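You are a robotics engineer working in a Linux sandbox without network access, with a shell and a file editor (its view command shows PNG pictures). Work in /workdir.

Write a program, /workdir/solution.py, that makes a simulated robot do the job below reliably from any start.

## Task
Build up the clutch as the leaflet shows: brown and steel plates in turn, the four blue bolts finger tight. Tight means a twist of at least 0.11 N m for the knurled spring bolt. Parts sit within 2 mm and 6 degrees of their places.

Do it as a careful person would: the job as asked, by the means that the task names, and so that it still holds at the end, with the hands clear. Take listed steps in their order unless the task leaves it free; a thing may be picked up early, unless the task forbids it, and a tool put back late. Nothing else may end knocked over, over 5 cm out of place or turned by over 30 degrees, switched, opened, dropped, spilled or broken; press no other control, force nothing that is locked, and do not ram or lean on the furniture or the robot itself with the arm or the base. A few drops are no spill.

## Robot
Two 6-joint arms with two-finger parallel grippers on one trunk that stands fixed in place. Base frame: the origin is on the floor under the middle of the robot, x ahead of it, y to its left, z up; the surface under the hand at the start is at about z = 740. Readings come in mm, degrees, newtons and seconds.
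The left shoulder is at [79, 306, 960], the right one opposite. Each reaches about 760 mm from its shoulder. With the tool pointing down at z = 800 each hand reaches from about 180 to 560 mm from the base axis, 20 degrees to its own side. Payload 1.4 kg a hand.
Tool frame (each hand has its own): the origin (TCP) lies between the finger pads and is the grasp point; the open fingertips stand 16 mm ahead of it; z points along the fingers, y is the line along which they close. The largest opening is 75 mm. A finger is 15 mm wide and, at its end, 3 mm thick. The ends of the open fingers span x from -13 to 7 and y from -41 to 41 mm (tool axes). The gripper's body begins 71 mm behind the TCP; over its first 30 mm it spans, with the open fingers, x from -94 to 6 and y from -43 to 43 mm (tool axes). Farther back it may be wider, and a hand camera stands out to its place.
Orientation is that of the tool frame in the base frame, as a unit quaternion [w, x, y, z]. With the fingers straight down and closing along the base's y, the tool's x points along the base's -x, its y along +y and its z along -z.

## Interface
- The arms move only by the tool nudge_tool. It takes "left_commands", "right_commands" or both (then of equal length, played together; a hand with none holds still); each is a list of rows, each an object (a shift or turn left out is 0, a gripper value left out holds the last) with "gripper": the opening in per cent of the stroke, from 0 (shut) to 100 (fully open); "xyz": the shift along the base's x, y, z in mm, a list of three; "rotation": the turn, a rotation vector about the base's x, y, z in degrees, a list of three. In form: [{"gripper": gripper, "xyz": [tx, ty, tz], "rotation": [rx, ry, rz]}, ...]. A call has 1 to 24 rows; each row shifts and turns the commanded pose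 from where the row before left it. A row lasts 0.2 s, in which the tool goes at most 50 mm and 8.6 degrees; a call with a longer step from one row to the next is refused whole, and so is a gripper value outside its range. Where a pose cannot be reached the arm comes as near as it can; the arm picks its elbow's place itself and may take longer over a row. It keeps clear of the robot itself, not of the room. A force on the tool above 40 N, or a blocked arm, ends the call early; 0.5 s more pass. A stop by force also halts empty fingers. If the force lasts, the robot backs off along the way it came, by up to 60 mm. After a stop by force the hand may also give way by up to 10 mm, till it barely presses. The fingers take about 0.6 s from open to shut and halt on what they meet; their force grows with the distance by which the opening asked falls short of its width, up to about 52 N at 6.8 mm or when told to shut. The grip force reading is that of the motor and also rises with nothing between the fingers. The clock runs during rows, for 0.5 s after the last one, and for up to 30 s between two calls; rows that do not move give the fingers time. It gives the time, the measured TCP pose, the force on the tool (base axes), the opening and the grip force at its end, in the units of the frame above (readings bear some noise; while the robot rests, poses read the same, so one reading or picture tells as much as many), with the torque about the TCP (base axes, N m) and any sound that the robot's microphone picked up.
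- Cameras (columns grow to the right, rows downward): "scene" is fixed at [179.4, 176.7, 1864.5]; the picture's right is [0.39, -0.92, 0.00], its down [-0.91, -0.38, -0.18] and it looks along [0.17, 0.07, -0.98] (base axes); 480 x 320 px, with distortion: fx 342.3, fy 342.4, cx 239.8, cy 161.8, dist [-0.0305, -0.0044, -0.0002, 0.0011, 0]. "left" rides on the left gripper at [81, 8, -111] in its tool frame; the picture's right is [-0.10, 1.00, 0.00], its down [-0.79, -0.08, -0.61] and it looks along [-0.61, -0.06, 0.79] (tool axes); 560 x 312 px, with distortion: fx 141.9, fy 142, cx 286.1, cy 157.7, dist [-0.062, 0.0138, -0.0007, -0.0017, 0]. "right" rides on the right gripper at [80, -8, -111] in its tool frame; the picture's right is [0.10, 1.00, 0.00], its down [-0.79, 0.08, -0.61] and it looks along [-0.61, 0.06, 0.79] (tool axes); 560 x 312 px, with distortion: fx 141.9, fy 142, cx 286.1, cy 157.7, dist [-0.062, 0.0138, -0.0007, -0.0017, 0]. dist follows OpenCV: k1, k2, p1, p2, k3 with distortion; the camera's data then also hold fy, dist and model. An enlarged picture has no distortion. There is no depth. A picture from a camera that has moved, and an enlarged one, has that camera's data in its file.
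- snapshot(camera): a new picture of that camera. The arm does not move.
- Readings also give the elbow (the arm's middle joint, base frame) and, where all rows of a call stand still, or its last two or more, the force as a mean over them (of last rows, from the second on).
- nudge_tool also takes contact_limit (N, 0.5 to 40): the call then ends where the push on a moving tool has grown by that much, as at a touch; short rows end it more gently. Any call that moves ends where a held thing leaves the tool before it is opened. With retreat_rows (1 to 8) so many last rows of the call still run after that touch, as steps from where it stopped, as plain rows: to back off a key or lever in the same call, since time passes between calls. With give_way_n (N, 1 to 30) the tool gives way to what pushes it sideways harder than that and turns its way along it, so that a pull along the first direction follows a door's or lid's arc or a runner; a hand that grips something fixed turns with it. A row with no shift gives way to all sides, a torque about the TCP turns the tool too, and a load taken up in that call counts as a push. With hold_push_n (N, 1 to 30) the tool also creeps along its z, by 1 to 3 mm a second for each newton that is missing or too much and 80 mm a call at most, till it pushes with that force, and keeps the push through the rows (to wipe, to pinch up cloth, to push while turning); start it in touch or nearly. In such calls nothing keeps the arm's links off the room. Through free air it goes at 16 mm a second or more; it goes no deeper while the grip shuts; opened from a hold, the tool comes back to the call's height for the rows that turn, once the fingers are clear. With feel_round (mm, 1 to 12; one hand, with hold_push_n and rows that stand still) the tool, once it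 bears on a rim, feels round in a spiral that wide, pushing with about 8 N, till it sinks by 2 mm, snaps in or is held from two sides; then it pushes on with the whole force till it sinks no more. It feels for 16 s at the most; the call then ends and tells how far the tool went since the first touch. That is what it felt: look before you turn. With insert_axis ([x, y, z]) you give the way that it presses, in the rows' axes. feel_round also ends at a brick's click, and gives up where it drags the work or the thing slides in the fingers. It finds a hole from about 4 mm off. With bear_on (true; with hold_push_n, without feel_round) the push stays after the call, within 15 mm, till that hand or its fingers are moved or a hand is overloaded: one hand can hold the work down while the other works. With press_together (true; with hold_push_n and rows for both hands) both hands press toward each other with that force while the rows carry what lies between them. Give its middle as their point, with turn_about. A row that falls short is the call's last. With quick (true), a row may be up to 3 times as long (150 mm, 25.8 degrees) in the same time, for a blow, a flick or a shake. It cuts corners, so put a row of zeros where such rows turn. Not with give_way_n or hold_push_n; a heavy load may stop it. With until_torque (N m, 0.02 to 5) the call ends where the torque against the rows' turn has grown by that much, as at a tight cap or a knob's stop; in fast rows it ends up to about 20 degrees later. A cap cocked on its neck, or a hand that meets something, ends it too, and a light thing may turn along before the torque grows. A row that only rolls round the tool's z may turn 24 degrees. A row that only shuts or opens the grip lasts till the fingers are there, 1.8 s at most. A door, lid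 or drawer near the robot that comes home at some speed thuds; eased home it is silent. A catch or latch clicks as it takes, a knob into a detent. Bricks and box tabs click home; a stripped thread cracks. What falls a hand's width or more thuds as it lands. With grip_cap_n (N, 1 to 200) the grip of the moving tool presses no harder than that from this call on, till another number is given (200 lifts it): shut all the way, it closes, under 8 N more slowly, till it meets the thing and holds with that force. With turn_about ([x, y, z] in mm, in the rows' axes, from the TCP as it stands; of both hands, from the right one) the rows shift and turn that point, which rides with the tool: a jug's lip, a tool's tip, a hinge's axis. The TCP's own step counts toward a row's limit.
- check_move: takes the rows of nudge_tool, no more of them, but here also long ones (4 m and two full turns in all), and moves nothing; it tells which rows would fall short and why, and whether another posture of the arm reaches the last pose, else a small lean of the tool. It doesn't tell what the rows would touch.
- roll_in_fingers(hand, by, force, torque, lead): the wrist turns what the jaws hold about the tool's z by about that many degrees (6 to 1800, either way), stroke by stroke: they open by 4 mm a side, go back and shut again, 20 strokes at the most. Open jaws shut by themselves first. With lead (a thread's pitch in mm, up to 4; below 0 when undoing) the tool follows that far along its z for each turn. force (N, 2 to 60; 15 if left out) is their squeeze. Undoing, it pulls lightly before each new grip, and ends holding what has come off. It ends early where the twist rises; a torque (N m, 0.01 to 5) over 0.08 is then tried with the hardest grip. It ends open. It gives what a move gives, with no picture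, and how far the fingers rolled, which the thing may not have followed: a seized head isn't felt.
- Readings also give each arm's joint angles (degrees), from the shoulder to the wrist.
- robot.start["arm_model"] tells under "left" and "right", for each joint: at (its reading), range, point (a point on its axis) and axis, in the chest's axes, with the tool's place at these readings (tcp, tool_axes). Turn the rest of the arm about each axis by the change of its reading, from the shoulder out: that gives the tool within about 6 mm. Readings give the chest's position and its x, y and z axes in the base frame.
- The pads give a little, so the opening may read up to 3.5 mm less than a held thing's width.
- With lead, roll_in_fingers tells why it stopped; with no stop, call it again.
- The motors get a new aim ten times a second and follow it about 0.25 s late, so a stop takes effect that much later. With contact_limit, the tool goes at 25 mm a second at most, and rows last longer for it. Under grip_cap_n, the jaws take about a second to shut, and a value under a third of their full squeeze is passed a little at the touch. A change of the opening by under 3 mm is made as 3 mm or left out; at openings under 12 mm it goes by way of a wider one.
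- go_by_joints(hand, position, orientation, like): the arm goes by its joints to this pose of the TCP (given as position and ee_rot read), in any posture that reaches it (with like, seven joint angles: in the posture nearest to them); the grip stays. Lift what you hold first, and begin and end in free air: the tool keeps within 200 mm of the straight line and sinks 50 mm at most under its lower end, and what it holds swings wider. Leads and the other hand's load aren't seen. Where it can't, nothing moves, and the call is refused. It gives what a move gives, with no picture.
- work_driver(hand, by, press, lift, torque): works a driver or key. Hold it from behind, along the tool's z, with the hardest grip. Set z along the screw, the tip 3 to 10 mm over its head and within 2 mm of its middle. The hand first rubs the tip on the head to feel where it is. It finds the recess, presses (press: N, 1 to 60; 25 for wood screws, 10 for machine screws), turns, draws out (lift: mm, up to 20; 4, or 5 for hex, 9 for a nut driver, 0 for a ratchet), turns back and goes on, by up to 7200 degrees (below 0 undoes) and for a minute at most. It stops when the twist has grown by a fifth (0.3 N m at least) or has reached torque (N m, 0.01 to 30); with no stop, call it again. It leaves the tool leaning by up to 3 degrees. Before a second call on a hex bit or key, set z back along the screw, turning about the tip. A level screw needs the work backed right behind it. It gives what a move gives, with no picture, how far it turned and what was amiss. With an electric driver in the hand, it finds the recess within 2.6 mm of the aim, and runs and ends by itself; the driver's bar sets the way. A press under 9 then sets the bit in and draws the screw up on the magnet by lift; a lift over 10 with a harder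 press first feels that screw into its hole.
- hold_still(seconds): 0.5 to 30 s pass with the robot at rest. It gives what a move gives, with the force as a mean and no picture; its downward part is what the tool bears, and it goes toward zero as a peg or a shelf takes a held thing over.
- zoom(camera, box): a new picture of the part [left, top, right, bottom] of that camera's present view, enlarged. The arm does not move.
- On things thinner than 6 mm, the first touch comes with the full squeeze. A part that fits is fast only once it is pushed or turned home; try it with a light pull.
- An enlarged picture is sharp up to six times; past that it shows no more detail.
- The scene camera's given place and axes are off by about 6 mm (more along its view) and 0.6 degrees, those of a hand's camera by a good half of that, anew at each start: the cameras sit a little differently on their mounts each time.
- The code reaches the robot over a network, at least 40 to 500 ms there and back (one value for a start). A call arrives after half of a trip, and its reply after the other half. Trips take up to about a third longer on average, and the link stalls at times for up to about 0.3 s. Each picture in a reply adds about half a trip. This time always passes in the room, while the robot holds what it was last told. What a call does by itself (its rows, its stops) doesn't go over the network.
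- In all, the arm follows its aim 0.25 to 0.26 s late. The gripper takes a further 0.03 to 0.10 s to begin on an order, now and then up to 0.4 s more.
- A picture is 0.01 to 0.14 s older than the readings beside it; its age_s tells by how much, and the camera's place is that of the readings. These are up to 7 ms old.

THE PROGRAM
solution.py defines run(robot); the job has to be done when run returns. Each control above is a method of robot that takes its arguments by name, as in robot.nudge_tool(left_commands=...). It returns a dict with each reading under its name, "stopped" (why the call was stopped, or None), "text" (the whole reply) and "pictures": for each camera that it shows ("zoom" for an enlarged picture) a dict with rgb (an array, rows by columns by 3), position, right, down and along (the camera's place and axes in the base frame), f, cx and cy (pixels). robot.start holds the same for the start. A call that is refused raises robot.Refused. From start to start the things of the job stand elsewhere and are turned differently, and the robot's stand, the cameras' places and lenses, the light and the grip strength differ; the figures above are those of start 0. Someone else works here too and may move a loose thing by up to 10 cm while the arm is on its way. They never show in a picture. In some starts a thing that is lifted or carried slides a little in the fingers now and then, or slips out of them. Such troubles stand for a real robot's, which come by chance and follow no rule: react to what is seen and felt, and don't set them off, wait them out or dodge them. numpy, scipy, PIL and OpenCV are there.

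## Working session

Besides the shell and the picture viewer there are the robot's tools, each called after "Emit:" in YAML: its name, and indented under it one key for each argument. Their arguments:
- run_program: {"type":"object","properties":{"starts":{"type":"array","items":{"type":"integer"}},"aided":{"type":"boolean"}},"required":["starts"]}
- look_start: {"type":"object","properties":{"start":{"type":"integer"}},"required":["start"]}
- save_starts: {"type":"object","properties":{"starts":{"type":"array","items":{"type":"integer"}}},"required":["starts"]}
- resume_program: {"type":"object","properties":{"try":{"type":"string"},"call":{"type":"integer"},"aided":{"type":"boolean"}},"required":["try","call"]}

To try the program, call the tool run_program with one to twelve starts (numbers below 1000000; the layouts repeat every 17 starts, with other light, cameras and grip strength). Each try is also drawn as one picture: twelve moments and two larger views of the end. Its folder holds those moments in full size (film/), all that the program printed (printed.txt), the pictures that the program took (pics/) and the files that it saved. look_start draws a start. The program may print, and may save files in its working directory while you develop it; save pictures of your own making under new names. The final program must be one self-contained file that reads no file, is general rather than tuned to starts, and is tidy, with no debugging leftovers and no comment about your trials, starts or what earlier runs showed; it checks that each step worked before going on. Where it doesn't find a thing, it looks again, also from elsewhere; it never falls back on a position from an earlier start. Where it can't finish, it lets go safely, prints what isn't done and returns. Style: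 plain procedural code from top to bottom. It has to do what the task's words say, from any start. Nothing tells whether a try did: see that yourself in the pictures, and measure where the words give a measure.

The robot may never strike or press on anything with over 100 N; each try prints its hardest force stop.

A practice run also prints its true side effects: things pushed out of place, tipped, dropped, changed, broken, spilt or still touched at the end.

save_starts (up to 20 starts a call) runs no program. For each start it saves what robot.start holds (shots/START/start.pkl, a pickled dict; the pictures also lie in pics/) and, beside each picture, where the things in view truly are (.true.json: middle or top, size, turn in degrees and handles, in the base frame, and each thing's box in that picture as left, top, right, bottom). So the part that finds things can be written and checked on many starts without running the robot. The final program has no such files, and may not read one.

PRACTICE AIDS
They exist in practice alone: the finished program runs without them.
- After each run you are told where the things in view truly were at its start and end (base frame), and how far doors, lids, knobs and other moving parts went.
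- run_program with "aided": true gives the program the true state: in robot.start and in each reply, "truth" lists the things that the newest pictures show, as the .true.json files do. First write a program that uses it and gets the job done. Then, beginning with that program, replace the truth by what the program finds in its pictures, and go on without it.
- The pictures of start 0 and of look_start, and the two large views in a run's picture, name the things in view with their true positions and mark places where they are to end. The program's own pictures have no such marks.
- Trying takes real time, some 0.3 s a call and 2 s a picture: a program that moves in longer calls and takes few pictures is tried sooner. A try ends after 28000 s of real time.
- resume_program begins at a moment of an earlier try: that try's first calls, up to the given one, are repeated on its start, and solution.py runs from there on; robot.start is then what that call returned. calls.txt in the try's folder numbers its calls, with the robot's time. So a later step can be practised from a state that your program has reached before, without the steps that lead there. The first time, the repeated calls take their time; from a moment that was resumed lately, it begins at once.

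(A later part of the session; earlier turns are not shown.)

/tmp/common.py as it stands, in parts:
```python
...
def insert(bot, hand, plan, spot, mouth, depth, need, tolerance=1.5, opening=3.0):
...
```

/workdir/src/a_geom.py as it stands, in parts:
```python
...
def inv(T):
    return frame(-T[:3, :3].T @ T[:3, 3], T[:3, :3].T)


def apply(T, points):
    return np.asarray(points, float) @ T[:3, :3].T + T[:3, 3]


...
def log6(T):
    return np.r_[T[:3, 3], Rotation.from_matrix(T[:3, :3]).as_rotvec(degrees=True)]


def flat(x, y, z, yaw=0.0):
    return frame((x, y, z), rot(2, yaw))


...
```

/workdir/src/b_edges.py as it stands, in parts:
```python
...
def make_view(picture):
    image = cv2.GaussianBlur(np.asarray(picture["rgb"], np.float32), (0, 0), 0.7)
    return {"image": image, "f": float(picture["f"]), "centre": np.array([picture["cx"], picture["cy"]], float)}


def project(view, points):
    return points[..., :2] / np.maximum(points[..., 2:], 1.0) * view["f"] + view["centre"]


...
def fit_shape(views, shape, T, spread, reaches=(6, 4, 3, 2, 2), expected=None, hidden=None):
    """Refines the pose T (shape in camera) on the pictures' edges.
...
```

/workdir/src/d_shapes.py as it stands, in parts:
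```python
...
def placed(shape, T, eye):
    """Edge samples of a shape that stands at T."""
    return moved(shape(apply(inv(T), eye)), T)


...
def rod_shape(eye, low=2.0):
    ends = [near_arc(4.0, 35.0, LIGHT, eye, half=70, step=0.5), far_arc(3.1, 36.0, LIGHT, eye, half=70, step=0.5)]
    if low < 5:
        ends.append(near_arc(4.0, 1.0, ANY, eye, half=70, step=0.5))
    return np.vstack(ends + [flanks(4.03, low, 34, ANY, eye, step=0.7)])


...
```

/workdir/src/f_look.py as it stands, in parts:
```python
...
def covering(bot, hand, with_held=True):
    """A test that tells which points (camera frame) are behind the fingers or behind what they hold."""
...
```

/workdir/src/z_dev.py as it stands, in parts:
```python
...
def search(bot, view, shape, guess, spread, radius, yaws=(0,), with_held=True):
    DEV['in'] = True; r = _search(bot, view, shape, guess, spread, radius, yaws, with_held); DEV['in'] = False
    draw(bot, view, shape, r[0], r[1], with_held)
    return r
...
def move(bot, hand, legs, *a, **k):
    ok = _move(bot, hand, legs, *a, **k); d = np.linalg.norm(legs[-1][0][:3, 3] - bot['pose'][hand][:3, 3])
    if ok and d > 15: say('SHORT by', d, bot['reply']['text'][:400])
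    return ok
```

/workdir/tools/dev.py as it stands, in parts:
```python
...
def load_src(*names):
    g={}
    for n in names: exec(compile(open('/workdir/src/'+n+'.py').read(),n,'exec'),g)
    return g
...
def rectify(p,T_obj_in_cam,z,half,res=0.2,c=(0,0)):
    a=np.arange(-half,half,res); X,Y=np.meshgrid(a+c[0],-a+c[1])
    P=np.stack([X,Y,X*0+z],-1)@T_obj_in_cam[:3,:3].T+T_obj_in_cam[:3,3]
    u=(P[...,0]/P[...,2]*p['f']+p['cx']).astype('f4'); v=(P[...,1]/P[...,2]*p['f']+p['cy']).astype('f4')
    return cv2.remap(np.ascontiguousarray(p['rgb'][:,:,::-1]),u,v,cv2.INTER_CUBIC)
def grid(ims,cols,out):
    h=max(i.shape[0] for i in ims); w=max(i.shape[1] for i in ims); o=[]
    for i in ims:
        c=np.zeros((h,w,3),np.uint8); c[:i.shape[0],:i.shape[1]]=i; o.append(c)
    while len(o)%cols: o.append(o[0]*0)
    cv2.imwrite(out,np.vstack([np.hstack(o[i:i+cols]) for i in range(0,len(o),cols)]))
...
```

Emit:
run_program:
  starts: [2,4,7,11,14]
  aided: true

```text
start 2: the program ran to its end; ended at 30 s after 86 calls; force stops 0; side effects: none; picture: runs/019_start2/film.png
truly, at the start (base frame, mm): clutch basket on its stand middle [590.0, 79.0, 773.0], turned -92.0 degrees; brown friction plate middle [584.0, 459.0, 752.0], turned -62.0 degrees; steel drive plate middle [577.0, -153.0, 752.0], turned -90.0 degrees; brown friction plate middle [598.0, 306.0, 752.0], turned -62.0 degrees; steel drive plate middle [423.0, -153.0, 752.0], turned -90.0 degrees; brown friction plate middle [430.0, 445.0, 752.0], turned -62.0 degrees; steel drive plate middle [423.0, -307.0, 752.0], turned -90.0 degrees; brown friction plate middle [444.0, 292.0, 752.0], turned -62.0 degrees; clutch push rod middle [359.0, 143.0, 762.0], turned -93.0 degrees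; clutch pusher middle [357.0, 91.0, 754.0], turned -93.0 degrees; needle thrust bearing middle [354.0, 39.0, 752.0], turned -93.0 degrees; thrust washer middle [352.0, -13.0, 752.0], turned -93.0 degrees; red pressure plate middle [577.0, -307.0, 761.0], turned -90.0 degrees; clutch spring middle [456.0, 158.0, 759.0], turned 66.0 degrees; clutch spring middle [458.0, 73.0, 759.0], turned 35.0 degrees; clutch spring middle [442.0, 35.0, 759.0], turned -93.0 degrees
truly, at the end (base frame, mm): clutch basket on its stand middle [590.0, 79.0, 773.0], turned -92.0 degrees; brown friction plate middle [584.0, 459.0, 752.0], turned -62.0 degrees; steel drive plate middle [577.0, -153.0, 752.0], turned -90.0 degrees; brown friction plate middle [598.0, 306.0, 752.0], turned -62.0 degrees; steel drive plate middle [423.0, -153.0, 752.0], turned -90.0 degrees; brown friction plate middle [430.0, 445.0, 752.0], turned -62.0 degrees; steel drive plate middle [423.0, -307.0, 752.0], turned -90.0 degrees; brown friction plate middle [444.0, 292.0, 752.0], turned -62.0 degrees; clutch push rod middle [359.0, 143.0, 762.0], turned -93.0 degrees; clutch pusher middle [357.0, 91.0, 754.0], turned -93.0 degrees; needle thrust bearing middle [354.0, 39.0, 752.0], turned -93.0 degrees; thrust washer middle [352.0, -13.0, 752.0], turned -93.0 degrees; red pressure plate middle [577.0, -307.0, 761.0], turned -90.0 degrees; clutch spring middle [456.0, 158.0, 759.0], turned 66.0 degrees; clutch spring middle [458.0, 73.0, 759.0], turned 35.0 degrees; clutch spring middle [442.0, 35.0, 759.0], turned -93.0 degrees

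start 4: the program ran to its end; ended at 83 s after 74 calls; force stops 0; side effects: none; picture: runs/019_start4/film.png
truly, at the start (base frame, mm): clutch basket on its stand middle [669.0, 135.0, 773.0], turned 176.0 degrees; brown friction plate middle [625.0, 501.0, 752.0], turned -64.0 degrees; steel drive plate middle [616.0, -105.0, 752.0], turned -91.0 degrees; brown friction plate middle [634.0, 348.0, 752.0], turned -64.0 degrees; steel drive plate middle [462.0, -102.0, 752.0], turned -91.0 degrees; brown friction plate middle [471.0, 493.0, 752.0], turned -64.0 degrees; steel drive plate middle [459.0, -256.0, 752.0], turned -91.0 degrees; brown friction plate middle [480.0, 339.0, 752.0], turned -64.0 degrees; clutch pusher middle [404.0, 150.0, 754.0], turned -92.0 degrees; needle thrust bearing middle [403.0, 98.0, 752.0], turned -92.0 degrees; thrust washer middle [401.0, 46.0, 752.0], turned -92.0 degrees; red pressure plate middle [644.0, -257.0, 761.0], turned -114.0 degrees; clutch spring middle [624.0, 16.0, 755.0], turned -146.0 degrees; clutch spring middle [497.0, 198.0, 759.0], turned 24.0 degrees; clutch spring middle [540.0, 28.0, 755.0], turned 0.0 degrees; clutch spring middle [552.0, 116.0, 755.0], turned 41.0 degrees
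truly, at the end (base frame, mm): clutch basket on its stand middle [669.0, 135.0, 773.0], turned 176.0 degrees; brown friction plate middle [625.0, 501.0, 752.0], turned -64.0 degrees; steel drive plate middle [616.0, -105.0, 752.0], turned -91.0 degrees; brown friction plate middle [634.0, 348.0, 752.0], turned -64.0 degrees; steel drive plate middle [462.0, -102.0, 752.0], turned -91.0 degrees; brown friction plate middle [471.0, 493.0, 752.0], turned -64.0 degrees; steel drive plate middle [459.0, -256.0, 752.0], turned -91.0 degrees; brown friction plate middle [480.0, 339.0, 752.0], turned -64.0 degrees; clutch push rod middle [406.0, 202.0, 762.0], turned -92.0 degrees; clutch pusher middle [404.0, 150.0, 754.0], turned -92.0 degrees; needle thrust bearing middle [403.0, 98.0, 752.0], turned -92.0 degrees; thrust washer middle [401.0, 46.0, 752.0], turned -92.0 degrees; red pressure plate middle [644.0, -257.0, 761.0], turned -114.0 degrees; clutch spring middle [624.0, 16.0, 755.0], turned -146.0 degrees; clutch spring middle [497.0, 198.0, 759.0], turned 24.0 degrees; clutch spring middle [540.0, 28.0, 755.0], turned 0.0 degrees

start 7: the program ran to its end; ended at 90 s after 86 calls; force stops 0; side effects: none; picture: runs/019_start7/film.png
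truly, at the start (base frame, mm): clutch basket on its stand middle [548.0, 131.0, 773.0], turned -82.0 degrees; brown friction plate middle [512.0, 496.0, 752.0], turned -70.0 degrees; steel drive plate middle [527.0, -103.0, 752.0], turned -90.0 degrees; brown friction plate middle [506.0, 342.0, 752.0], turned -70.0 degrees; steel drive plate middle [373.0, -103.0, 752.0], turned -90.0 degrees; brown friction plate middle [358.0, 502.0, 752.0], turned -70.0 degrees; steel drive plate middle [373.0, -257.0, 752.0], turned -90.0 degrees; brown friction plate middle [352.0, 348.0, 752.0], turned -70.0 degrees; clutch push rod middle [319.0, 197.0, 762.0], turned -89.0 degrees; clutch pusher middle [320.0, 145.0, 754.0], turned -89.0 degrees; needle thrust bearing middle [321.0, 93.0, 752.0], turned -89.0 degrees; thrust washer middle [322.0, 41.0, 752.0], turned -89.0 degrees; red pressure plate middle [517.0, -244.0, 761.0], turned 14.0 degrees; clutch spring middle [407.0, 199.0, 759.0], turned -89.0 degrees; clutch spring middle [408.0, 147.0, 759.0], turned -89.0 degrees; clutch spring middle [399.0, 75.0, 759.0], turned 157.0 degrees
truly, at the end (base frame, mm): clutch basket on its stand middle [548.0, 131.0, 773.0], turned -82.0 degrees; brown friction plate middle [512.0, 496.0, 752.0], turned -70.0 degrees; steel drive plate middle [527.0, -103.0, 752.0], turned -90.0 degrees; brown friction plate middle [506.0, 342.0, 752.0], turned -70.0 degrees; steel drive plate middle [373.0, -103.0, 752.0], turned -90.0 degrees; brown friction plate middle [358.0, 502.0, 752.0], turned -70.0 degrees; steel drive plate middle [373.0, -257.0, 752.0], turned -90.0 degrees; brown friction plate middle [352.0, 348.0, 752.0], turned -70.0 degrees; clutch push rod middle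 [319.0, 197.0, 762.0], turned -89.0 degrees; clutch pusher middle [320.0, 145.0, 754.0], turned -89.0 degrees; needle thrust bearing middle [321.0, 93.0, 752.0], turned -89.0 degrees; thrust washer middle [322.0, 41.0, 752.0], turned -89.0 degrees; red pressure plate middle [517.0, -244.0, 761.0], turned 14.0 degrees; clutch spring middle [407.0, 199.0, 759.0], turned -89.0 degrees; clutch spring middle [408.0, 147.0, 759.0], turned -89.0 degrees; clutch spring middle [399.0, 75.0, 759.0], turned 157.0 degrees

start 11: the program ran to its end; ended at 73 s after 86 calls; force stops 0; side effects: none; picture: runs/019_start11/film.png
truly, at the start (base frame, mm): clutch basket on its stand middle [497.0, 172.0, 773.0], turned -99.0 degrees; brown friction plate middle [500.0, 545.0, 752.0], turned -70.0 degrees; steel drive plate middle [489.0, -52.0, 752.0], turned -89.0 degrees; brown friction plate middle [493.0, 391.0, 752.0], turned -70.0 degrees; steel drive plate middle [335.0, -56.0, 752.0], turned -89.0 degrees; brown friction plate middle [346.0, 552.0, 752.0], turned -70.0 degrees; steel drive plate middle [338.0, -210.0, 752.0], turned -89.0 degrees; brown friction plate middle [339.0, 398.0, 752.0], turned -70.0 degrees; clutch push rod middle [262.0, 254.0, 762.0], turned -91.0 degrees; clutch pusher middle [261.0, 202.0, 754.0], turned -91.0 degrees; needle thrust bearing middle [260.0, 150.0, 752.0], turned -91.0 degrees; thrust washer middle [259.0, 98.0, 752.0], turned -91.0 degrees; red pressure plate middle [492.0, -206.0, 761.0], turned -89.0 degrees; clutch spring middle [350.0, 252.0, 759.0], turned -91.0 degrees; clutch spring middle [349.0, 200.0, 759.0], turned -91.0 degrees; clutch spring middle [348.0, 148.0, 759.0], turned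 -91.0 degrees
truly, at the end (base frame, mm): clutch basket on its stand middle [497.0, 172.0, 773.0], turned -99.0 degrees; brown friction plate middle [500.0, 545.0, 752.0], turned -70.0 degrees; steel drive plate middle [489.0, -52.0, 752.0], turned -89.0 degrees; brown friction plate middle [493.0, 391.0, 752.0], turned -70.0 degrees; steel drive plate middle [335.0, -56.0, 752.0], turned -89.0 degrees; brown friction plate middle [346.0, 552.0, 752.0], turned -70.0 degrees; steel drive plate middle [338.0, -210.0, 752.0], turned -89.0 degrees; brown friction plate middle [339.0, 398.0, 752.0], turned -70.0 degrees; clutch push rod middle [262.0, 254.0, 762.0], turned -91.0 degrees; clutch pusher middle [261.0, 202.0, 754.0], turned -91.0 degrees; needle thrust bearing middle [260.0, 150.0, 752.0], turned -91.0 degrees; thrust washer middle [259.0, 98.0, 752.0], turned -91.0 degrees; red pressure plate middle [492.0, -206.0, 761.0], turned -89.0 degrees; clutch spring middle [350.0, 252.0, 759.0], turned -91.0 degrees; clutch spring middle [349.0, 200.0, 759.0], turned -91.0 degrees; clutch spring middle [348.0, 148.0, 759.0], turned -91.0 degrees

start 14: the program ran to its end; ended at 79 s after 86 calls; force stops 0; side effects: none; picture: runs/019_start14/film.png
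truly, at the start (base frame, mm): clutch basket on its stand middle [564.0, 12.0, 773.0], turned 90.0 degrees; brown friction plate middle [548.0, 413.0, 752.0], turned -67.0 degrees; steel drive plate middle [527.0, -203.0, 752.0], turned -90.0 degrees; brown friction plate middle [550.0, 259.0, 752.0], turned -67.0 degrees; steel drive plate middle [373.0, -203.0, 752.0], turned -90.0 degrees; brown friction plate middle [394.0, 411.0, 752.0], turned -67.0 degrees; steel drive plate middle [373.0, -357.0, 752.0], turned -90.0 degrees; brown friction plate middle [396.0, 257.0, 752.0], turned -67.0 degrees; clutch push rod middle [310.0, 103.0, 762.0], turned -94.0 degrees; clutch pusher middle [306.0, 51.0, 754.0], turned -94.0 degrees; needle thrust bearing middle [303.0, -1.0, 752.0], turned -94.0 degrees; thrust washer middle [300.0, -53.0, 752.0], turned -94.0 degrees; red pressure plate middle [570.0, -350.0, 761.0], turned -17.0 degrees; clutch spring middle [397.0, 97.0, 759.0], turned -94.0 degrees; clutch spring middle [394.0, 46.0, 759.0], turned -94.0 degrees; clutch spring middle [443.0, 54.0, 755.0], turned -91.0 degrees
truly, at the end (base frame, mm): clutch basket on its stand middle [564.0, 12.0, 773.0], turned 90.0 degrees; brown friction plate middle [548.0, 413.0, 752.0], turned -67.0 degrees; steel drive plate middle [527.0, -203.0, 752.0], turned -90.0 degrees; brown friction plate middle [550.0, 259.0, 752.0], turned -67.0 degrees; steel drive plate middle [373.0, -203.0, 752.0], turned -90.0 degrees; brown friction plate middle [394.0, 411.0, 752.0], turned -67.0 degrees; steel drive plate middle [373.0, -357.0, 752.0], turned -90.0 degrees; brown friction plate middle [396.0, 257.0, 752.0], turned -67.0 degrees; clutch push rod middle [310.0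, 103.0, 762.0], turned -94.0 degrees; clutch pusher middle [306.0, 51.0, 754.0], turned -94.0 degrees; needle thrust bearing middle [303.0, -1.0, 752.0], turned -94.0 degrees; thrust washer middle [300.0, -53.0, 752.0], turned -94.0 degrees; red pressure plate middle [570.0, -350.0, 761.0], turned -17.0 degrees; clutch spring middle [397.0, 97.0, 759.0], turned -94.0 degrees; clutch spring middle [394.0, 46.0, 759.0], turned -94.0 degrees; clutch spring middle [443.0, 54.0, 755.0], turned -91.0 degrees
```

```bash
cd /workdir; cat > /tmp/v1.py <<'EOF'
import sys; sys.path.insert(0,'/workdir/tools'); from dev import *
name=sys.argv[1]; sc=float(sys.argv[2]); cols=int(sys.argv[3]); step=int(sys.argv[4]); ims=[]
for s in (2,4,7,11,14):
    L=[(i,x) for i,x in enumerate(pickle.load(open(f'runs/019_start{s}/log.pkl','rb'))) if x['name']==name][::step]
    for i,x in L:
        im=cv2.resize(np.ascontiguousarray(x['rgb'][::-1,::-1,::-1]),None,fx=sc,fy=sc,interpolation=cv2.INTER_AREA); cv2.putText(im,f'{s}/{i}',(2,12),0,.45,(0,255,255)); ims.append(im)
grid(ims[:int(sys.argv[5])],cols,'/tmp/a.png')
EOF
python3 /tmp/v1.py tray 0.7 4 7 16; cat runs/019_*/log.txt
```

```text
[   1 c1] mount 0.96 [-2.37, -1.59, -3.23, 0.08, -0.04, 0.04]
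[   1 c1] mount 0.88 [0.35, -2.78, -2.2, -0.03, -0.02, -0.19]
[   1 c1] mount 0.98 [-2.38, -0.58, 2.18, -0.15, -0.06, -0.01]
[   7 c3] SHORT by 394.06 t: 5.5
left_position: [268.4, 450.4, 1033.1]
left_ee_rot: [0.004, -0.004, 1.0, 0.006]
left_wrist_force: [-2.5, -2.6, -1.5]
left_moment: [0.0, -0.03, 0.02]
left_opening: 50.0
left_finger_force: 0.1
left_joint angles: [-30.7, 5.2, 0.0, 86.9, 87.1, 90.4, -30.1]
left_elbow: [98.0, 322.0, 1223.1]
left hand out of reach, approached as far as the arm can: row 1 (row 1: joint 4 at its end (1 is at the sho
[  13 c7] SHORT by 443.4 t: 6.7
left_position: [268.4, 450.4, 1033.1]
left_ee_rot: [0.004, -0.004, 1.0, 0.006]
left_wrist_force: [-2.7, -1.7, -2.2]
left_moment: [0.01, -0.03, 0.05]
left_opening: 50.0
left_finger_force: 0.0
left_joint angles: [-30.7, 5.2, 0.0, 86.9, 87.1, 90.4, -30.1]
left_elbow: [98.0, 322.0, 1223.1]
left hand out of reach, approached as far as the arm can: row 1 (row 1: joint 4 at its end (1 is at the sh
[  18 c11] SHORT by 485.17 t: 7.9
left_position: [268.3, 450.1, 1033.8]
left_ee_rot: [0.004, -0.004, 1.0, 0.006]
left_wrist_force: [-1.9, -1.9, -3.0]
left_moment: [0.02, -0.04, 0.0]
left_opening: 50.0
left_finger_force: 0.0
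left_joint angles: [-30.6, 5.2, 0.0, 86.8, 87.3, 90.4, -30.1]
left_elbow: [98.0, 322.0, 1223.1]
left hand out of reach, approached as far as the arm can: row 1 (row 1: joint 4 at its end (1 is at the sho
[  23 c15] SHORT by 529.59 t: 9.2
left_position: [268.3, 450.1, 1033.9]
left_ee_rot: [0.004, -0.004, 1.0, 0.006]
left_wrist_force: [-3.2, -1.9, -2.0]
left_moment: [0.04, -0.06, -0.02]
left_opening: 50.0
left_finger_force: 0.1
left_joint angles: [-30.6, 5.2, 0.0, 86.8, 87.3, 90.4, -30.1]
left_elbow: [98.0, 322.0, 1223.1]
left hand out of reach, approached as far as the arm can: row 1 (row 1: joint 4 at its end (1 is at the s
[  28 c19] SHORT by 495.57 t: 10.4
left_position: [268.2, 449.9, 1034.3]
left_ee_rot: [0.004, -0.004, 1.0, 0.005]
left_wrist_force: [-3.2, -0.8, -1.4]
left_moment: [0.03, -0.05, 0.04]
left_opening: 50.0
left_finger_force: 0.1
left_joint angles: [-30.6, 5.2, 0.0, 86.7, 87.4, 90.4, -30.1]
left_elbow: [98.0, 322.0, 1223.1]
left hand out of reach, approached as far as the arm can: row 1 (row 1: joint 4 at its end (1 is at the s
[  33 c23] SHORT by 422.34 t: 11.6
left_position: [268.1, 450.1, 1034.3]
left_ee_rot: [0.004, -0.004, 1.0, 0.005]
left_wrist_force: [-2.2, -1.6, -1.6]
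left_moment: [0.01, -0.03, -0.02]
left_opening: 50.0
left_finger_force: 0.1
left_joint angles: [-30.6, 5.2, 0.0, 86.7, 87.5, 90.4, -30.1]
left_elbow: [98.0, 322.0, 1223.1]
left hand out of reach, approached as far as the arm can: row 1 (row 1: joint 4 at its end (1 is at the 
[  38 c27] SHORT by 485.79 t: 12.8
left_position: [268.2, 450.0, 1034.5]
left_ee_rot: [0.004, -0.004, 1.0, 0.006]
left_wrist_force: [1.8, 1.0, 0.6]
left_moment: [0.02, -0.04, 0.02]
left_opening: 50.0
left_finger_force: 0.1
left_joint angles: [-30.6, 5.2, 0.0, 86.7, 87.4, 90.4, -30.1]
left_elbow: [98.0, 322.0, 1223.1]
left hand out of reach, approached as far as the arm can: row 1 (row 1: joint 4 at its end (1 is at the shou
[  44 c31] SHORT by 394.63 t: 14.0
left_position: [268.1, 450.0, 1034.5]
left_ee_rot: [0.004, -0.004, 1.0, 0.006]
left_wrist_force: [2.2, 2.0, 1.1]
left_moment: [0.03, -0.01, 0.02]
left_opening: 50.0
left_finger_force: 0.1
left_joint angles: [-30.6, 5.2, 0.0, 86.7, 87.4, 90.4, -30.1]
left_elbow: [98.0, 322.0, 1223.1]
left hand out of reach, approached as far as the arm can: row 1 (row 1: joint 4 at its end (1 is at the shou
[  49 c35] SHORT by 444.13 t: 15.2
left_position: [267.8, 450.0, 1034.8]
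left_ee_rot: [0.004, -0.004, 1.0, 0.006]
left_wrist_force: [1.1, 0.7, -1.0]
left_moment: [0.03, -0.02, 0.01]
left_opening: 50.0
left_finger_force: 0.0
left_joint angles: [-30.6, 5.1, 0.0, 86.7, 87.5, 90.4, -30.1]
left_elbow: [97.0, 322.2, 1223.0]
left hand out of reach, approached as far as the arm can: row 1 (row 1: joint 4 at its end (1 is at the sho
[  55 c39] SHORT by 485.57 t: 16.5
left_position: [267.9, 449.9, 1034.8]
left_ee_rot: [0.004, -0.004, 1.0, 0.006]
left_wrist_force: [1.5, 1.4, -1.0]
left_moment: [0.01, 0.03, 0.01]
left_opening: 50.0
left_finger_force: 0.0
left_joint angles: [-30.6, 5.1, 0.0, 86.7, 87.5, 90.4, -30.1]
left_elbow: [97.0, 322.2, 1223.0]
left hand out of reach, approached as far as the arm can: row 1 (row 1: joint 4 at its end (1 is at the shou
[  60 c43] SHORT by 530.32 t: 17.7
left_position: [267.8, 450.0, 1035.5]
left_ee_rot: [0.004, -0.004, 1.0, 0.006]
left_wrist_force: [-0.6, -0.2, -2.4]
left_moment: [-0.01, 0.01, 0.03]
left_opening: 50.0
left_finger_force: 0.0
left_joint angles: [-30.6, 5.1, 0.0, 86.5, 87.7, 90.4, -30.1]
left_elbow: [97.0, 322.2, 1223.0]
left hand out of reach, approached as far as the arm can: row 1 (row 1: joint 4 at its end (1 is at the s
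[  65 c47] SHORT by 496.39 t: 18.9
left_position: [267.8, 450.0, 1035.6]
left_ee_rot: [0.004, -0.004, 1.0, 0.006]
left_wrist_force: [0.2, -0.1, -2.3]
left_moment: [0.0, -0.01, 0.0]
left_opening: 50.0
left_finger_force: 0.0
left_joint angles: [-30.6, 5.1, 0.0, 86.5, 87.7, 90.4, -30.1]
left_elbow: [97.0, 322.2, 1223.0]
left hand out of reach, approached as far as the arm can: row 1 (row 1: joint 4 at its end (1 is at the shou
[  70 c51] SHORT by 423.52 t: 20.1
left_position: [267.0, 449.2, 1036.6]
left_ee_rot: [0.006, -0.003, 1.0, 0.008]
left_wrist_force: [1.5, 0.9, 0.7]
left_moment: [-0.01, -0.01, -0.02]
left_opening: 50.0
left_finger_force: 0.1
left_joint angles: [-30.5, 4.6, 0.0, 86.7, 87.6, 90.4, -30.1]
left_elbow: [96.0, 320.8, 1223.1]
left hand out of reach, approached as far as the arm can: row 1 (row 1: joint 4 at its end (1 is at the sh
[  75 c55] SHORT by 486.76 t: 21.4
left_position: [267.0, 449.3, 1036.6]
left_ee_rot: [0.007, -0.004, 1.0, 0.008]
left_wrist_force: [0.1, 0.5, 0.9]
left_moment: [0.01, -0.02, 0.02]
left_opening: 50.0
left_finger_force: 0.1
left_joint angles: [-30.6, 4.6, 0.0, 86.6, 87.6, 90.4, -30.1]
left_elbow: [96.0, 320.8, 1223.1]
left hand out of reach, approached as far as the arm can: row 1 (row 1: joint 4 at its end (1 is at the shou
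[  80 c59] SHORT by 395.38 t: 22.6
left_position: [267.1, 449.0, 1036.7]
left_ee_rot: [0.007, -0.004, 1.0, 0.008]
left_wrist_force: [3.1, 1.7, 0.6]
left_moment: [0.0, 0.0, 0.01]
left_opening: 50.0
left_finger_force: 0.0
left_joint angles: [-30.5, 4.6, 0.0, 86.6, 87.6, 90.4, -30.1]
left_elbow: [96.0, 320.8, 1223.1]
left hand out of reach, approached as far as the arm can: row 1 (row 1: joint 4 at its end (1 is at the shoulde
[  85 c63] SHORT by 444.54 t: 23.8
left_position: [267.0, 449.0, 1036.7]
left_ee_rot: [0.007, -0.004, 1.0, 0.008]
left_wrist_force: [2.6, 1.4, 1.7]
left_moment: [0.0, -0.04, 0.0]
left_opening: 50.0
left_finger_force: 0.1
left_joint angles: [-30.5, 4.6, 0.0, 86.6, 87.6, 90.4, -30.1]
left_elbow: [94.9, 321.0, 1222.9]
left hand out of reach, approached as far as the arm can: row 1 (row 1: joint 4 at its end (1 is at the should
[  90 c67] SHORT by 486.3 t: 25.0
left_position: [266.7, 448.9, 1037.5]
left_ee_rot: [0.008, -0.004, 1.0, 0.008]
left_wrist_force: [2.0, 0.4, -0.1]
left_moment: [0.03, -0.05, 0.01]
left_opening: 50.0
left_finger_force: 0.0
left_joint angles: [-30.6, 4.5, 0.0, 86.6, 87.7, 90.4, -30.1]
left_elbow: [94.9, 321.0, 1222.9]
left hand out of reach, approached as far as the arm can: row 1 (row 1: joint 4 at its end (1 is at the sho
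[  95 c71] SHORT by 529.93 t: 26.2
left_position: [266.3, 448.0, 1037.9]
left_ee_rot: [0.009, -0.003, 1.0, 0.01]
left_wrist_force: [1.2, 0.9, 1.1]
left_moment: [-0.06, -0.02, -0.03]
left_opening: 50.0
left_finger_force: 0.1
left_joint angles: [-30.4, 4.1, 0.0, 86.9, 87.6, 90.4, -30.1]
left_elbow: [94.1, 320.1, 1223.2]
left hand out of reach, approached as far as the arm can: row 1 (row 1: joint 4 at its end (1 is at the sho
[ 101 c75] SHORT by 496.26 t: 27.5
left_position: [266.3, 448.0, 1037.9]
left_ee_rot: [0.009, -0.003, 1.0, 0.01]
left_wrist_force: [1.4, 1.3, 0.4]
left_moment: [-0.01, -0.03, -0.01]
left_opening: 50.0
left_finger_force: 0.0
left_joint angles: [-30.4, 4.1, 0.0, 86.9, 87.6, 90.4, -30.1]
left_elbow: [94.1, 320.1, 1223.2]
left hand out of reach, approached as far as the arm can: row 1 (row 1: joint 4 at its end (1 is at the sho
[ 107 c79] SHORT by 423.99 t: 28.7
left_position: [266.3, 448.0, 1038.3]
left_ee_rot: [0.009, -0.003, 1.0, 0.01]
left_wrist_force: [-0.7, 0.5, -1.3]
left_moment: [-0.03, -0.02, -0.03]
left_opening: 50.0
left_finger_force: 0.0
left_joint angles: [-30.4, 4.1, 0.0, 86.8, 87.7, 90.4, -30.1]
left_elbow: [94.1, 320.1, 1223.2]
left hand out of reach, approached as far as the arm can: row 1 (row 1: joint 4 at its end (1 is at the s
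[ 113 c83] SHORT by 486.9 t: 29.9
left_position: [266.4, 448.0, 1038.4]
left_ee_rot: [0.009, -0.003, 1.0, 0.01]
left_wrist_force: [0.1, 0.9, -3.4]
left_moment: [-0.01, -0.02, -0.02]
left_opening: 50.0
left_finger_force: 0.0
left_joint angles: [-30.3, 4.1, 0.0, 86.8, 87.7, 90.4, -30.1]
left_elbow: [94.1, 320.1, 1223.2]
left hand out of reach, approached as far as the arm can: row 1 (row 1: joint 4 at its end (1 is at the sh
[   1 c1] mount 0.99 [0.32, 1.34, 0.35, -0.01, 0.0, 0.04]
[   1 c1] mount 0.89 [-1.14, -2.18, -1.1, -0.2, 0.0, 0.24]
```

View /tmp/a.png

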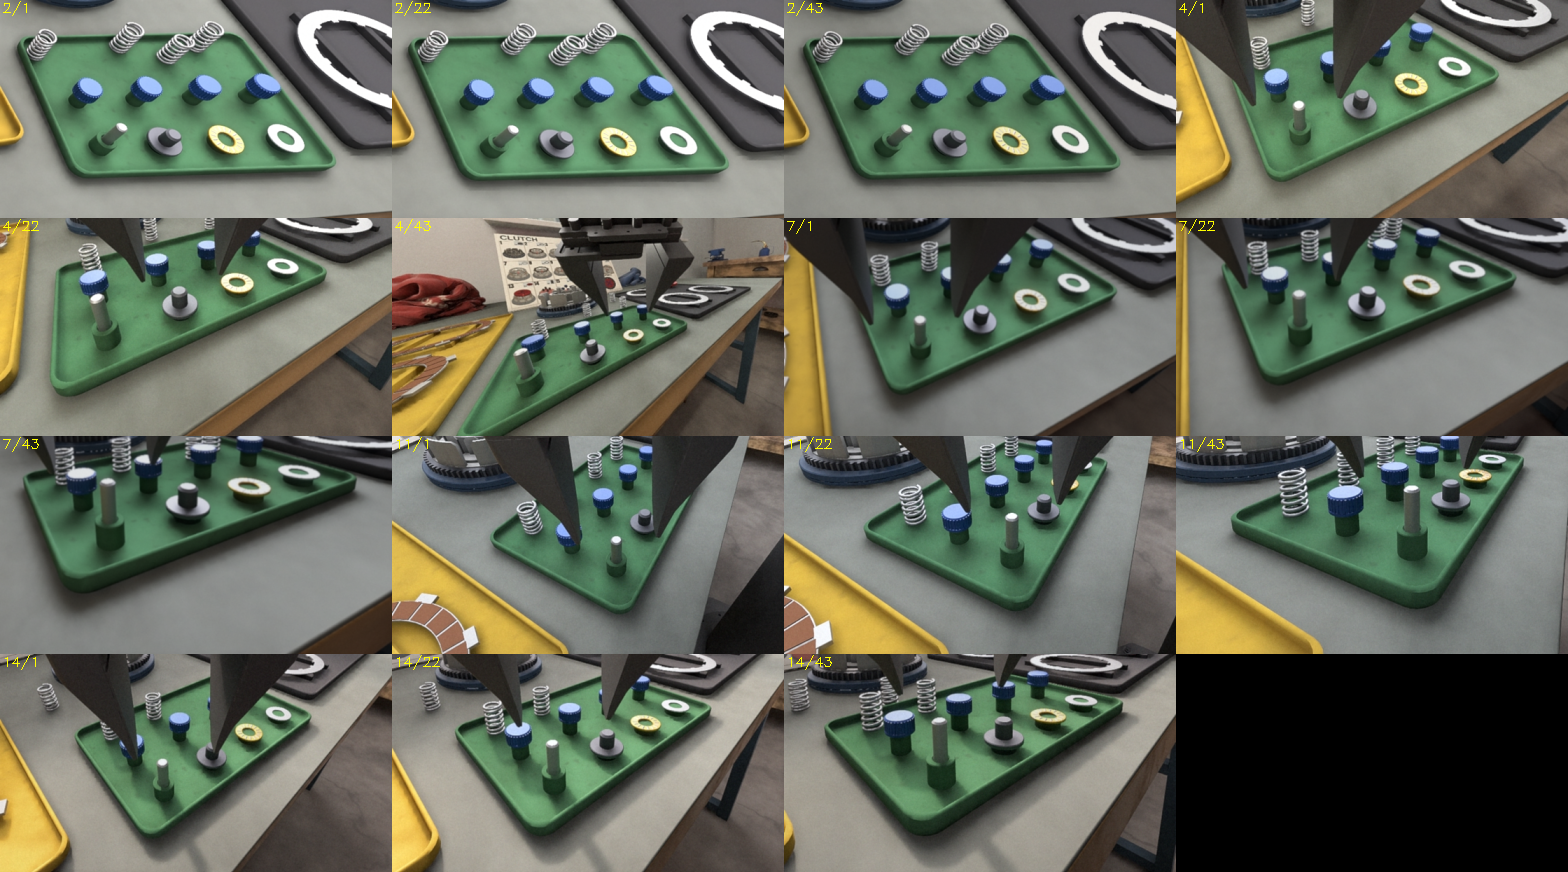

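```bash
cd /workdir
sed -i "s/say('SHORT by', d, bot\['reply'\]\['text'\]\[:400\])/say('SHORT by', d, [l[:200] for l in bot['reply']['text'].split('\\\\n') if 'reach' in l or 'short' in l])/" src/z_dev.py; tail -3 src/z_dev.py
cat > /tmp/c1.py <<'EOF'
import sys; sys.path.insert(0,'/workdir/tools'); from dev import *
G=load_src('a_geom','b_edges','c_arm','d_shapes','e_motion','f_look','g_handle'); globals().update(G)
def layout(eye):
    return np.vstack([placed(bolt_shape,flat(0,y,18.4),eye) for y in(-78,-26,26,78)]+[placed(bearing_shape,flat(-44,-26,11),eye),placed(washer_shape,flat(-44,-78,11),eye),placed(pusher_shape,flat(-44,26,4),eye),placed(lambda e:rod_shape(e,15),flat(-44,78,4),eye)])
items=[]; ims=[]
for s in (4,7,11,14):
    L=pickle.load(open(f'runs/019_start{s}/log.pkl','rb'))
    for i in range(0,len(L),3):
        part,tr,half=L[i:i+3]
        bot={'mount':{'left':tr['mount']},'opening':{'left':tr['opening']},'held':{'left':None}}
        V=[{**make_view(p),'hand':'left','camera':p['camera']} for p in (tr,half,part)]
        W,sh=search(bot,V[0],layout,tr['guess'],(20,20,20,5,5,5),30)
        T,sh2,n,_=fit_shape(V[:2],layout,inv(V[0]['camera'])@W,(20,20,20,5,5,5),(5,4,3,2,2),hidden=covering(bot,'left'))
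        print(s,i,part['name'],round(sh,2),round(sh2,2),n,log6(inv(tr['guess'])@V[0]['camera']@T).round(1))
        if sh2>.6: items.append(dict(s=s,i=i,name=part['name'],pics=[tr,half,part],T=T,bot=bot))
pickle.dump(items,open('/tmp/tray_items.pkl','wb'))
for it in items[::12]:
    ims.append(rectify(it['pics'][0],it['T'],8,130,.5))
grid(ims,3,'/tmp/a.png')
EOF
python3 /tmp/c1.py | awk 'NR%4==0'
```

```text
    ok = _move(bot, hand, legs, *a, **k); d = np.linalg.norm(legs[-1][0][:3, 3] - bot['pose'][hand][:3, 3])
    if ok and d > 15: say('SHORT by', d, [l[:200] for l in bot['reply']['text'].split('\n') if 'reach' in l or 'short' in l])
    return ok
4 9 washer 0.87 0.93 1050 [-3.8  1.2 -2.4 -0.2  1.6  1.7]
4 21 pusher 0.89 0.88 1210 [ 0.3  1.3 -4.1 -0.5  1.7  1.8]
4 33 spring 0.86 0.88 964 [ 1.6 -2.9 -1.6 -0.6  1.5  1.6]
4 45 washer 0.85 0.8 835 [-2.6 -0.9 -5.6 -0.9  1.8  1.3]
7 3 pusher 0.74 0.76 949 [-0.7 -5.2 -0.3 -0.9  0.1 -1.2]
7 15 spring 0.84 0.83 1024 [-1.7 -1.6 -0.7 -0.6  0.  -1.2]
7 27 bearing 0.69 0.73 1017 [ 0.2 -7.7  0.6 -0.7  0.  -1.3]
7 39 spring 0.9 0.88 1119 [ 0.5 -2.  -0.  -0.3 -0.1 -1. ]
7 51 washer 0.76 0.71 744 [ 1.4 -7.4  2.  -0.7 -0.3 -0.9]
11 0 rod 0.87 0.86 716 [-1.1 -4.5 -0.4  0.8 -1.3 -2.4]
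11 12 bolt 0.92 0.93 1309 [ 2.5 -3.3  0.5  0.6 -1.6 -1.9]
11 24 pusher 0.93 0.93 1283 [ 1.4 -4.7  2.2  0.7 -1.9 -1.8]
11 36 spring 0.88 0.9 1020 [-0.6  2.6 -2.9  1.9 -1.2 -1.6]
11 48 bearing 0.95 0.89 1226 [ 2.8 -5.8  4.2  0.4 -2.2 -1.3]
11 60 spring 0.9 0.89 1123 [ 1.5 -0.6  0.7  1.5 -1.6 -1.1]
14 9 washer 0.84 0.86 847 [10.2  8.1  1.2  2.6  1.3 -2.7]
14 21 rod 0.92 0.92 1210 [ -0.5   6.7 -11.6   2.8   2.1  -2.6]
14 33 bolt 0.92 0.9 1110 [ 6.1  8.2 -4.4  2.8  1.7 -2.6]
14 45 pusher 0.91 0.9 1388 [  5.9   6.6 -10.9   3.    1.4  -2. ]
14 57 spring 0.88 0.87 1107 [  2.    8.8 -12.2   3.1   2.   -1.8]
```

View /tmp/a.png

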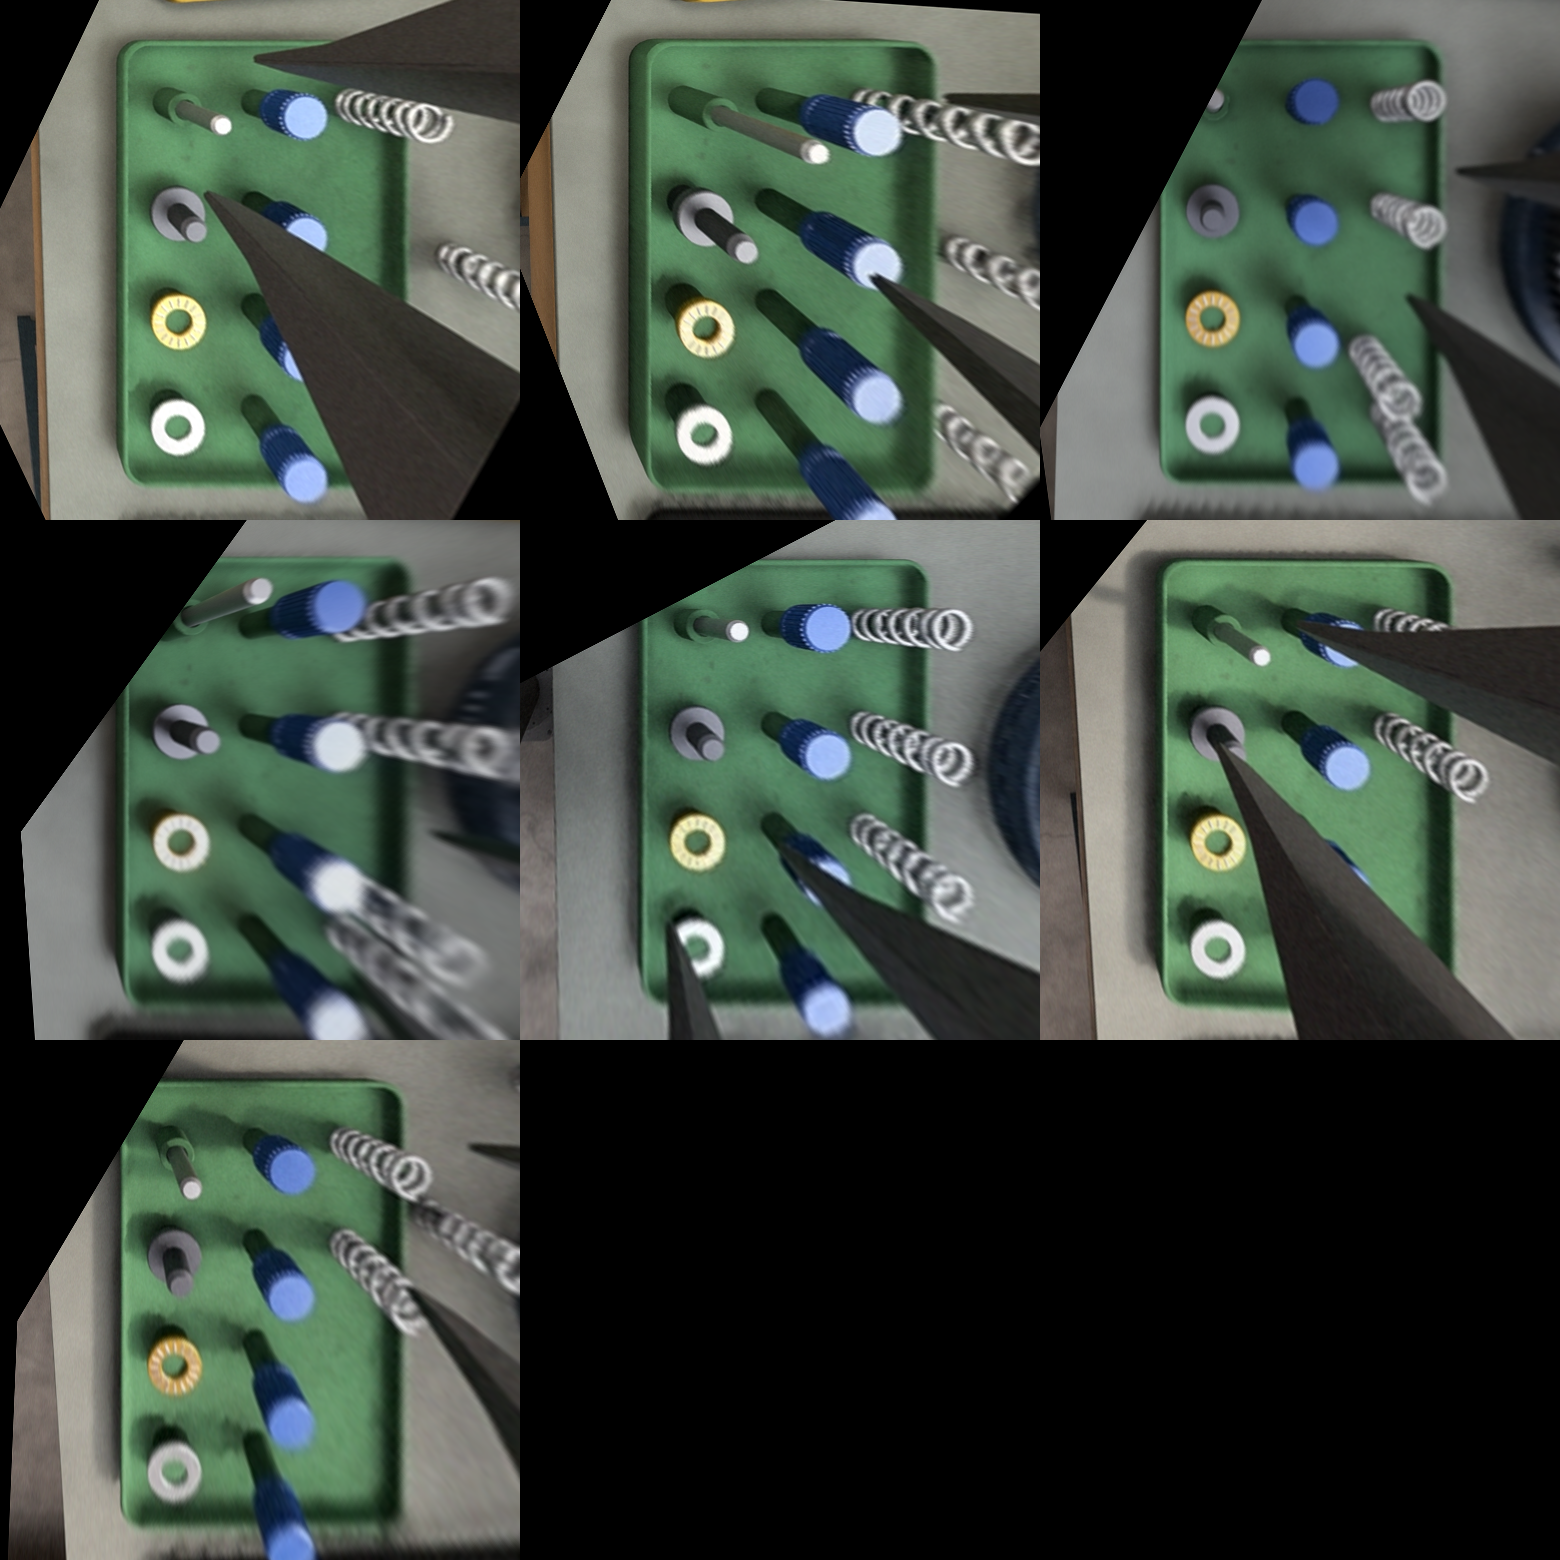

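```bash
cd /workdir && cat > /tmp/c2.py <<'EOF'
import sys; sys.path.insert(0,'/workdir/tools'); from dev import *
G=load_src('a_geom','b_edges','c_arm','d_shapes','e_motion','f_look','g_handle'); globals().update(G)
items=pickle.load(open('/tmp/tray_items.pkl','rb')); ims=[]
for name,pos in (('pusher',(-44,26,14)),('rod',(-44,78,22))):
  for it in items:
    if it['name']!=name: continue
    p=it['pics'][2]; v=make_view(p); c=apply(it['T'],pos); u=project(v,c); h=(19 if name=='pusher' else 25)*p['f']/c[2]
    M=np.array([[-h/128,0,u[0]+h],[0,-h/128,u[1]+h]]); im=cv2.warpAffine(np.ascontiguousarray(p['rgb'][:,:,::-1]),M,(256,256),flags=cv2.INTER_CUBIC|cv2.WARP_INVERSE_MAP)
    ims.append((255*(im/255.)**.8).astype('u1'))
grid(ims,6,'/tmp/a.png')
EOF
python3 /tmp/c2.py
```

```text
(no output)
```

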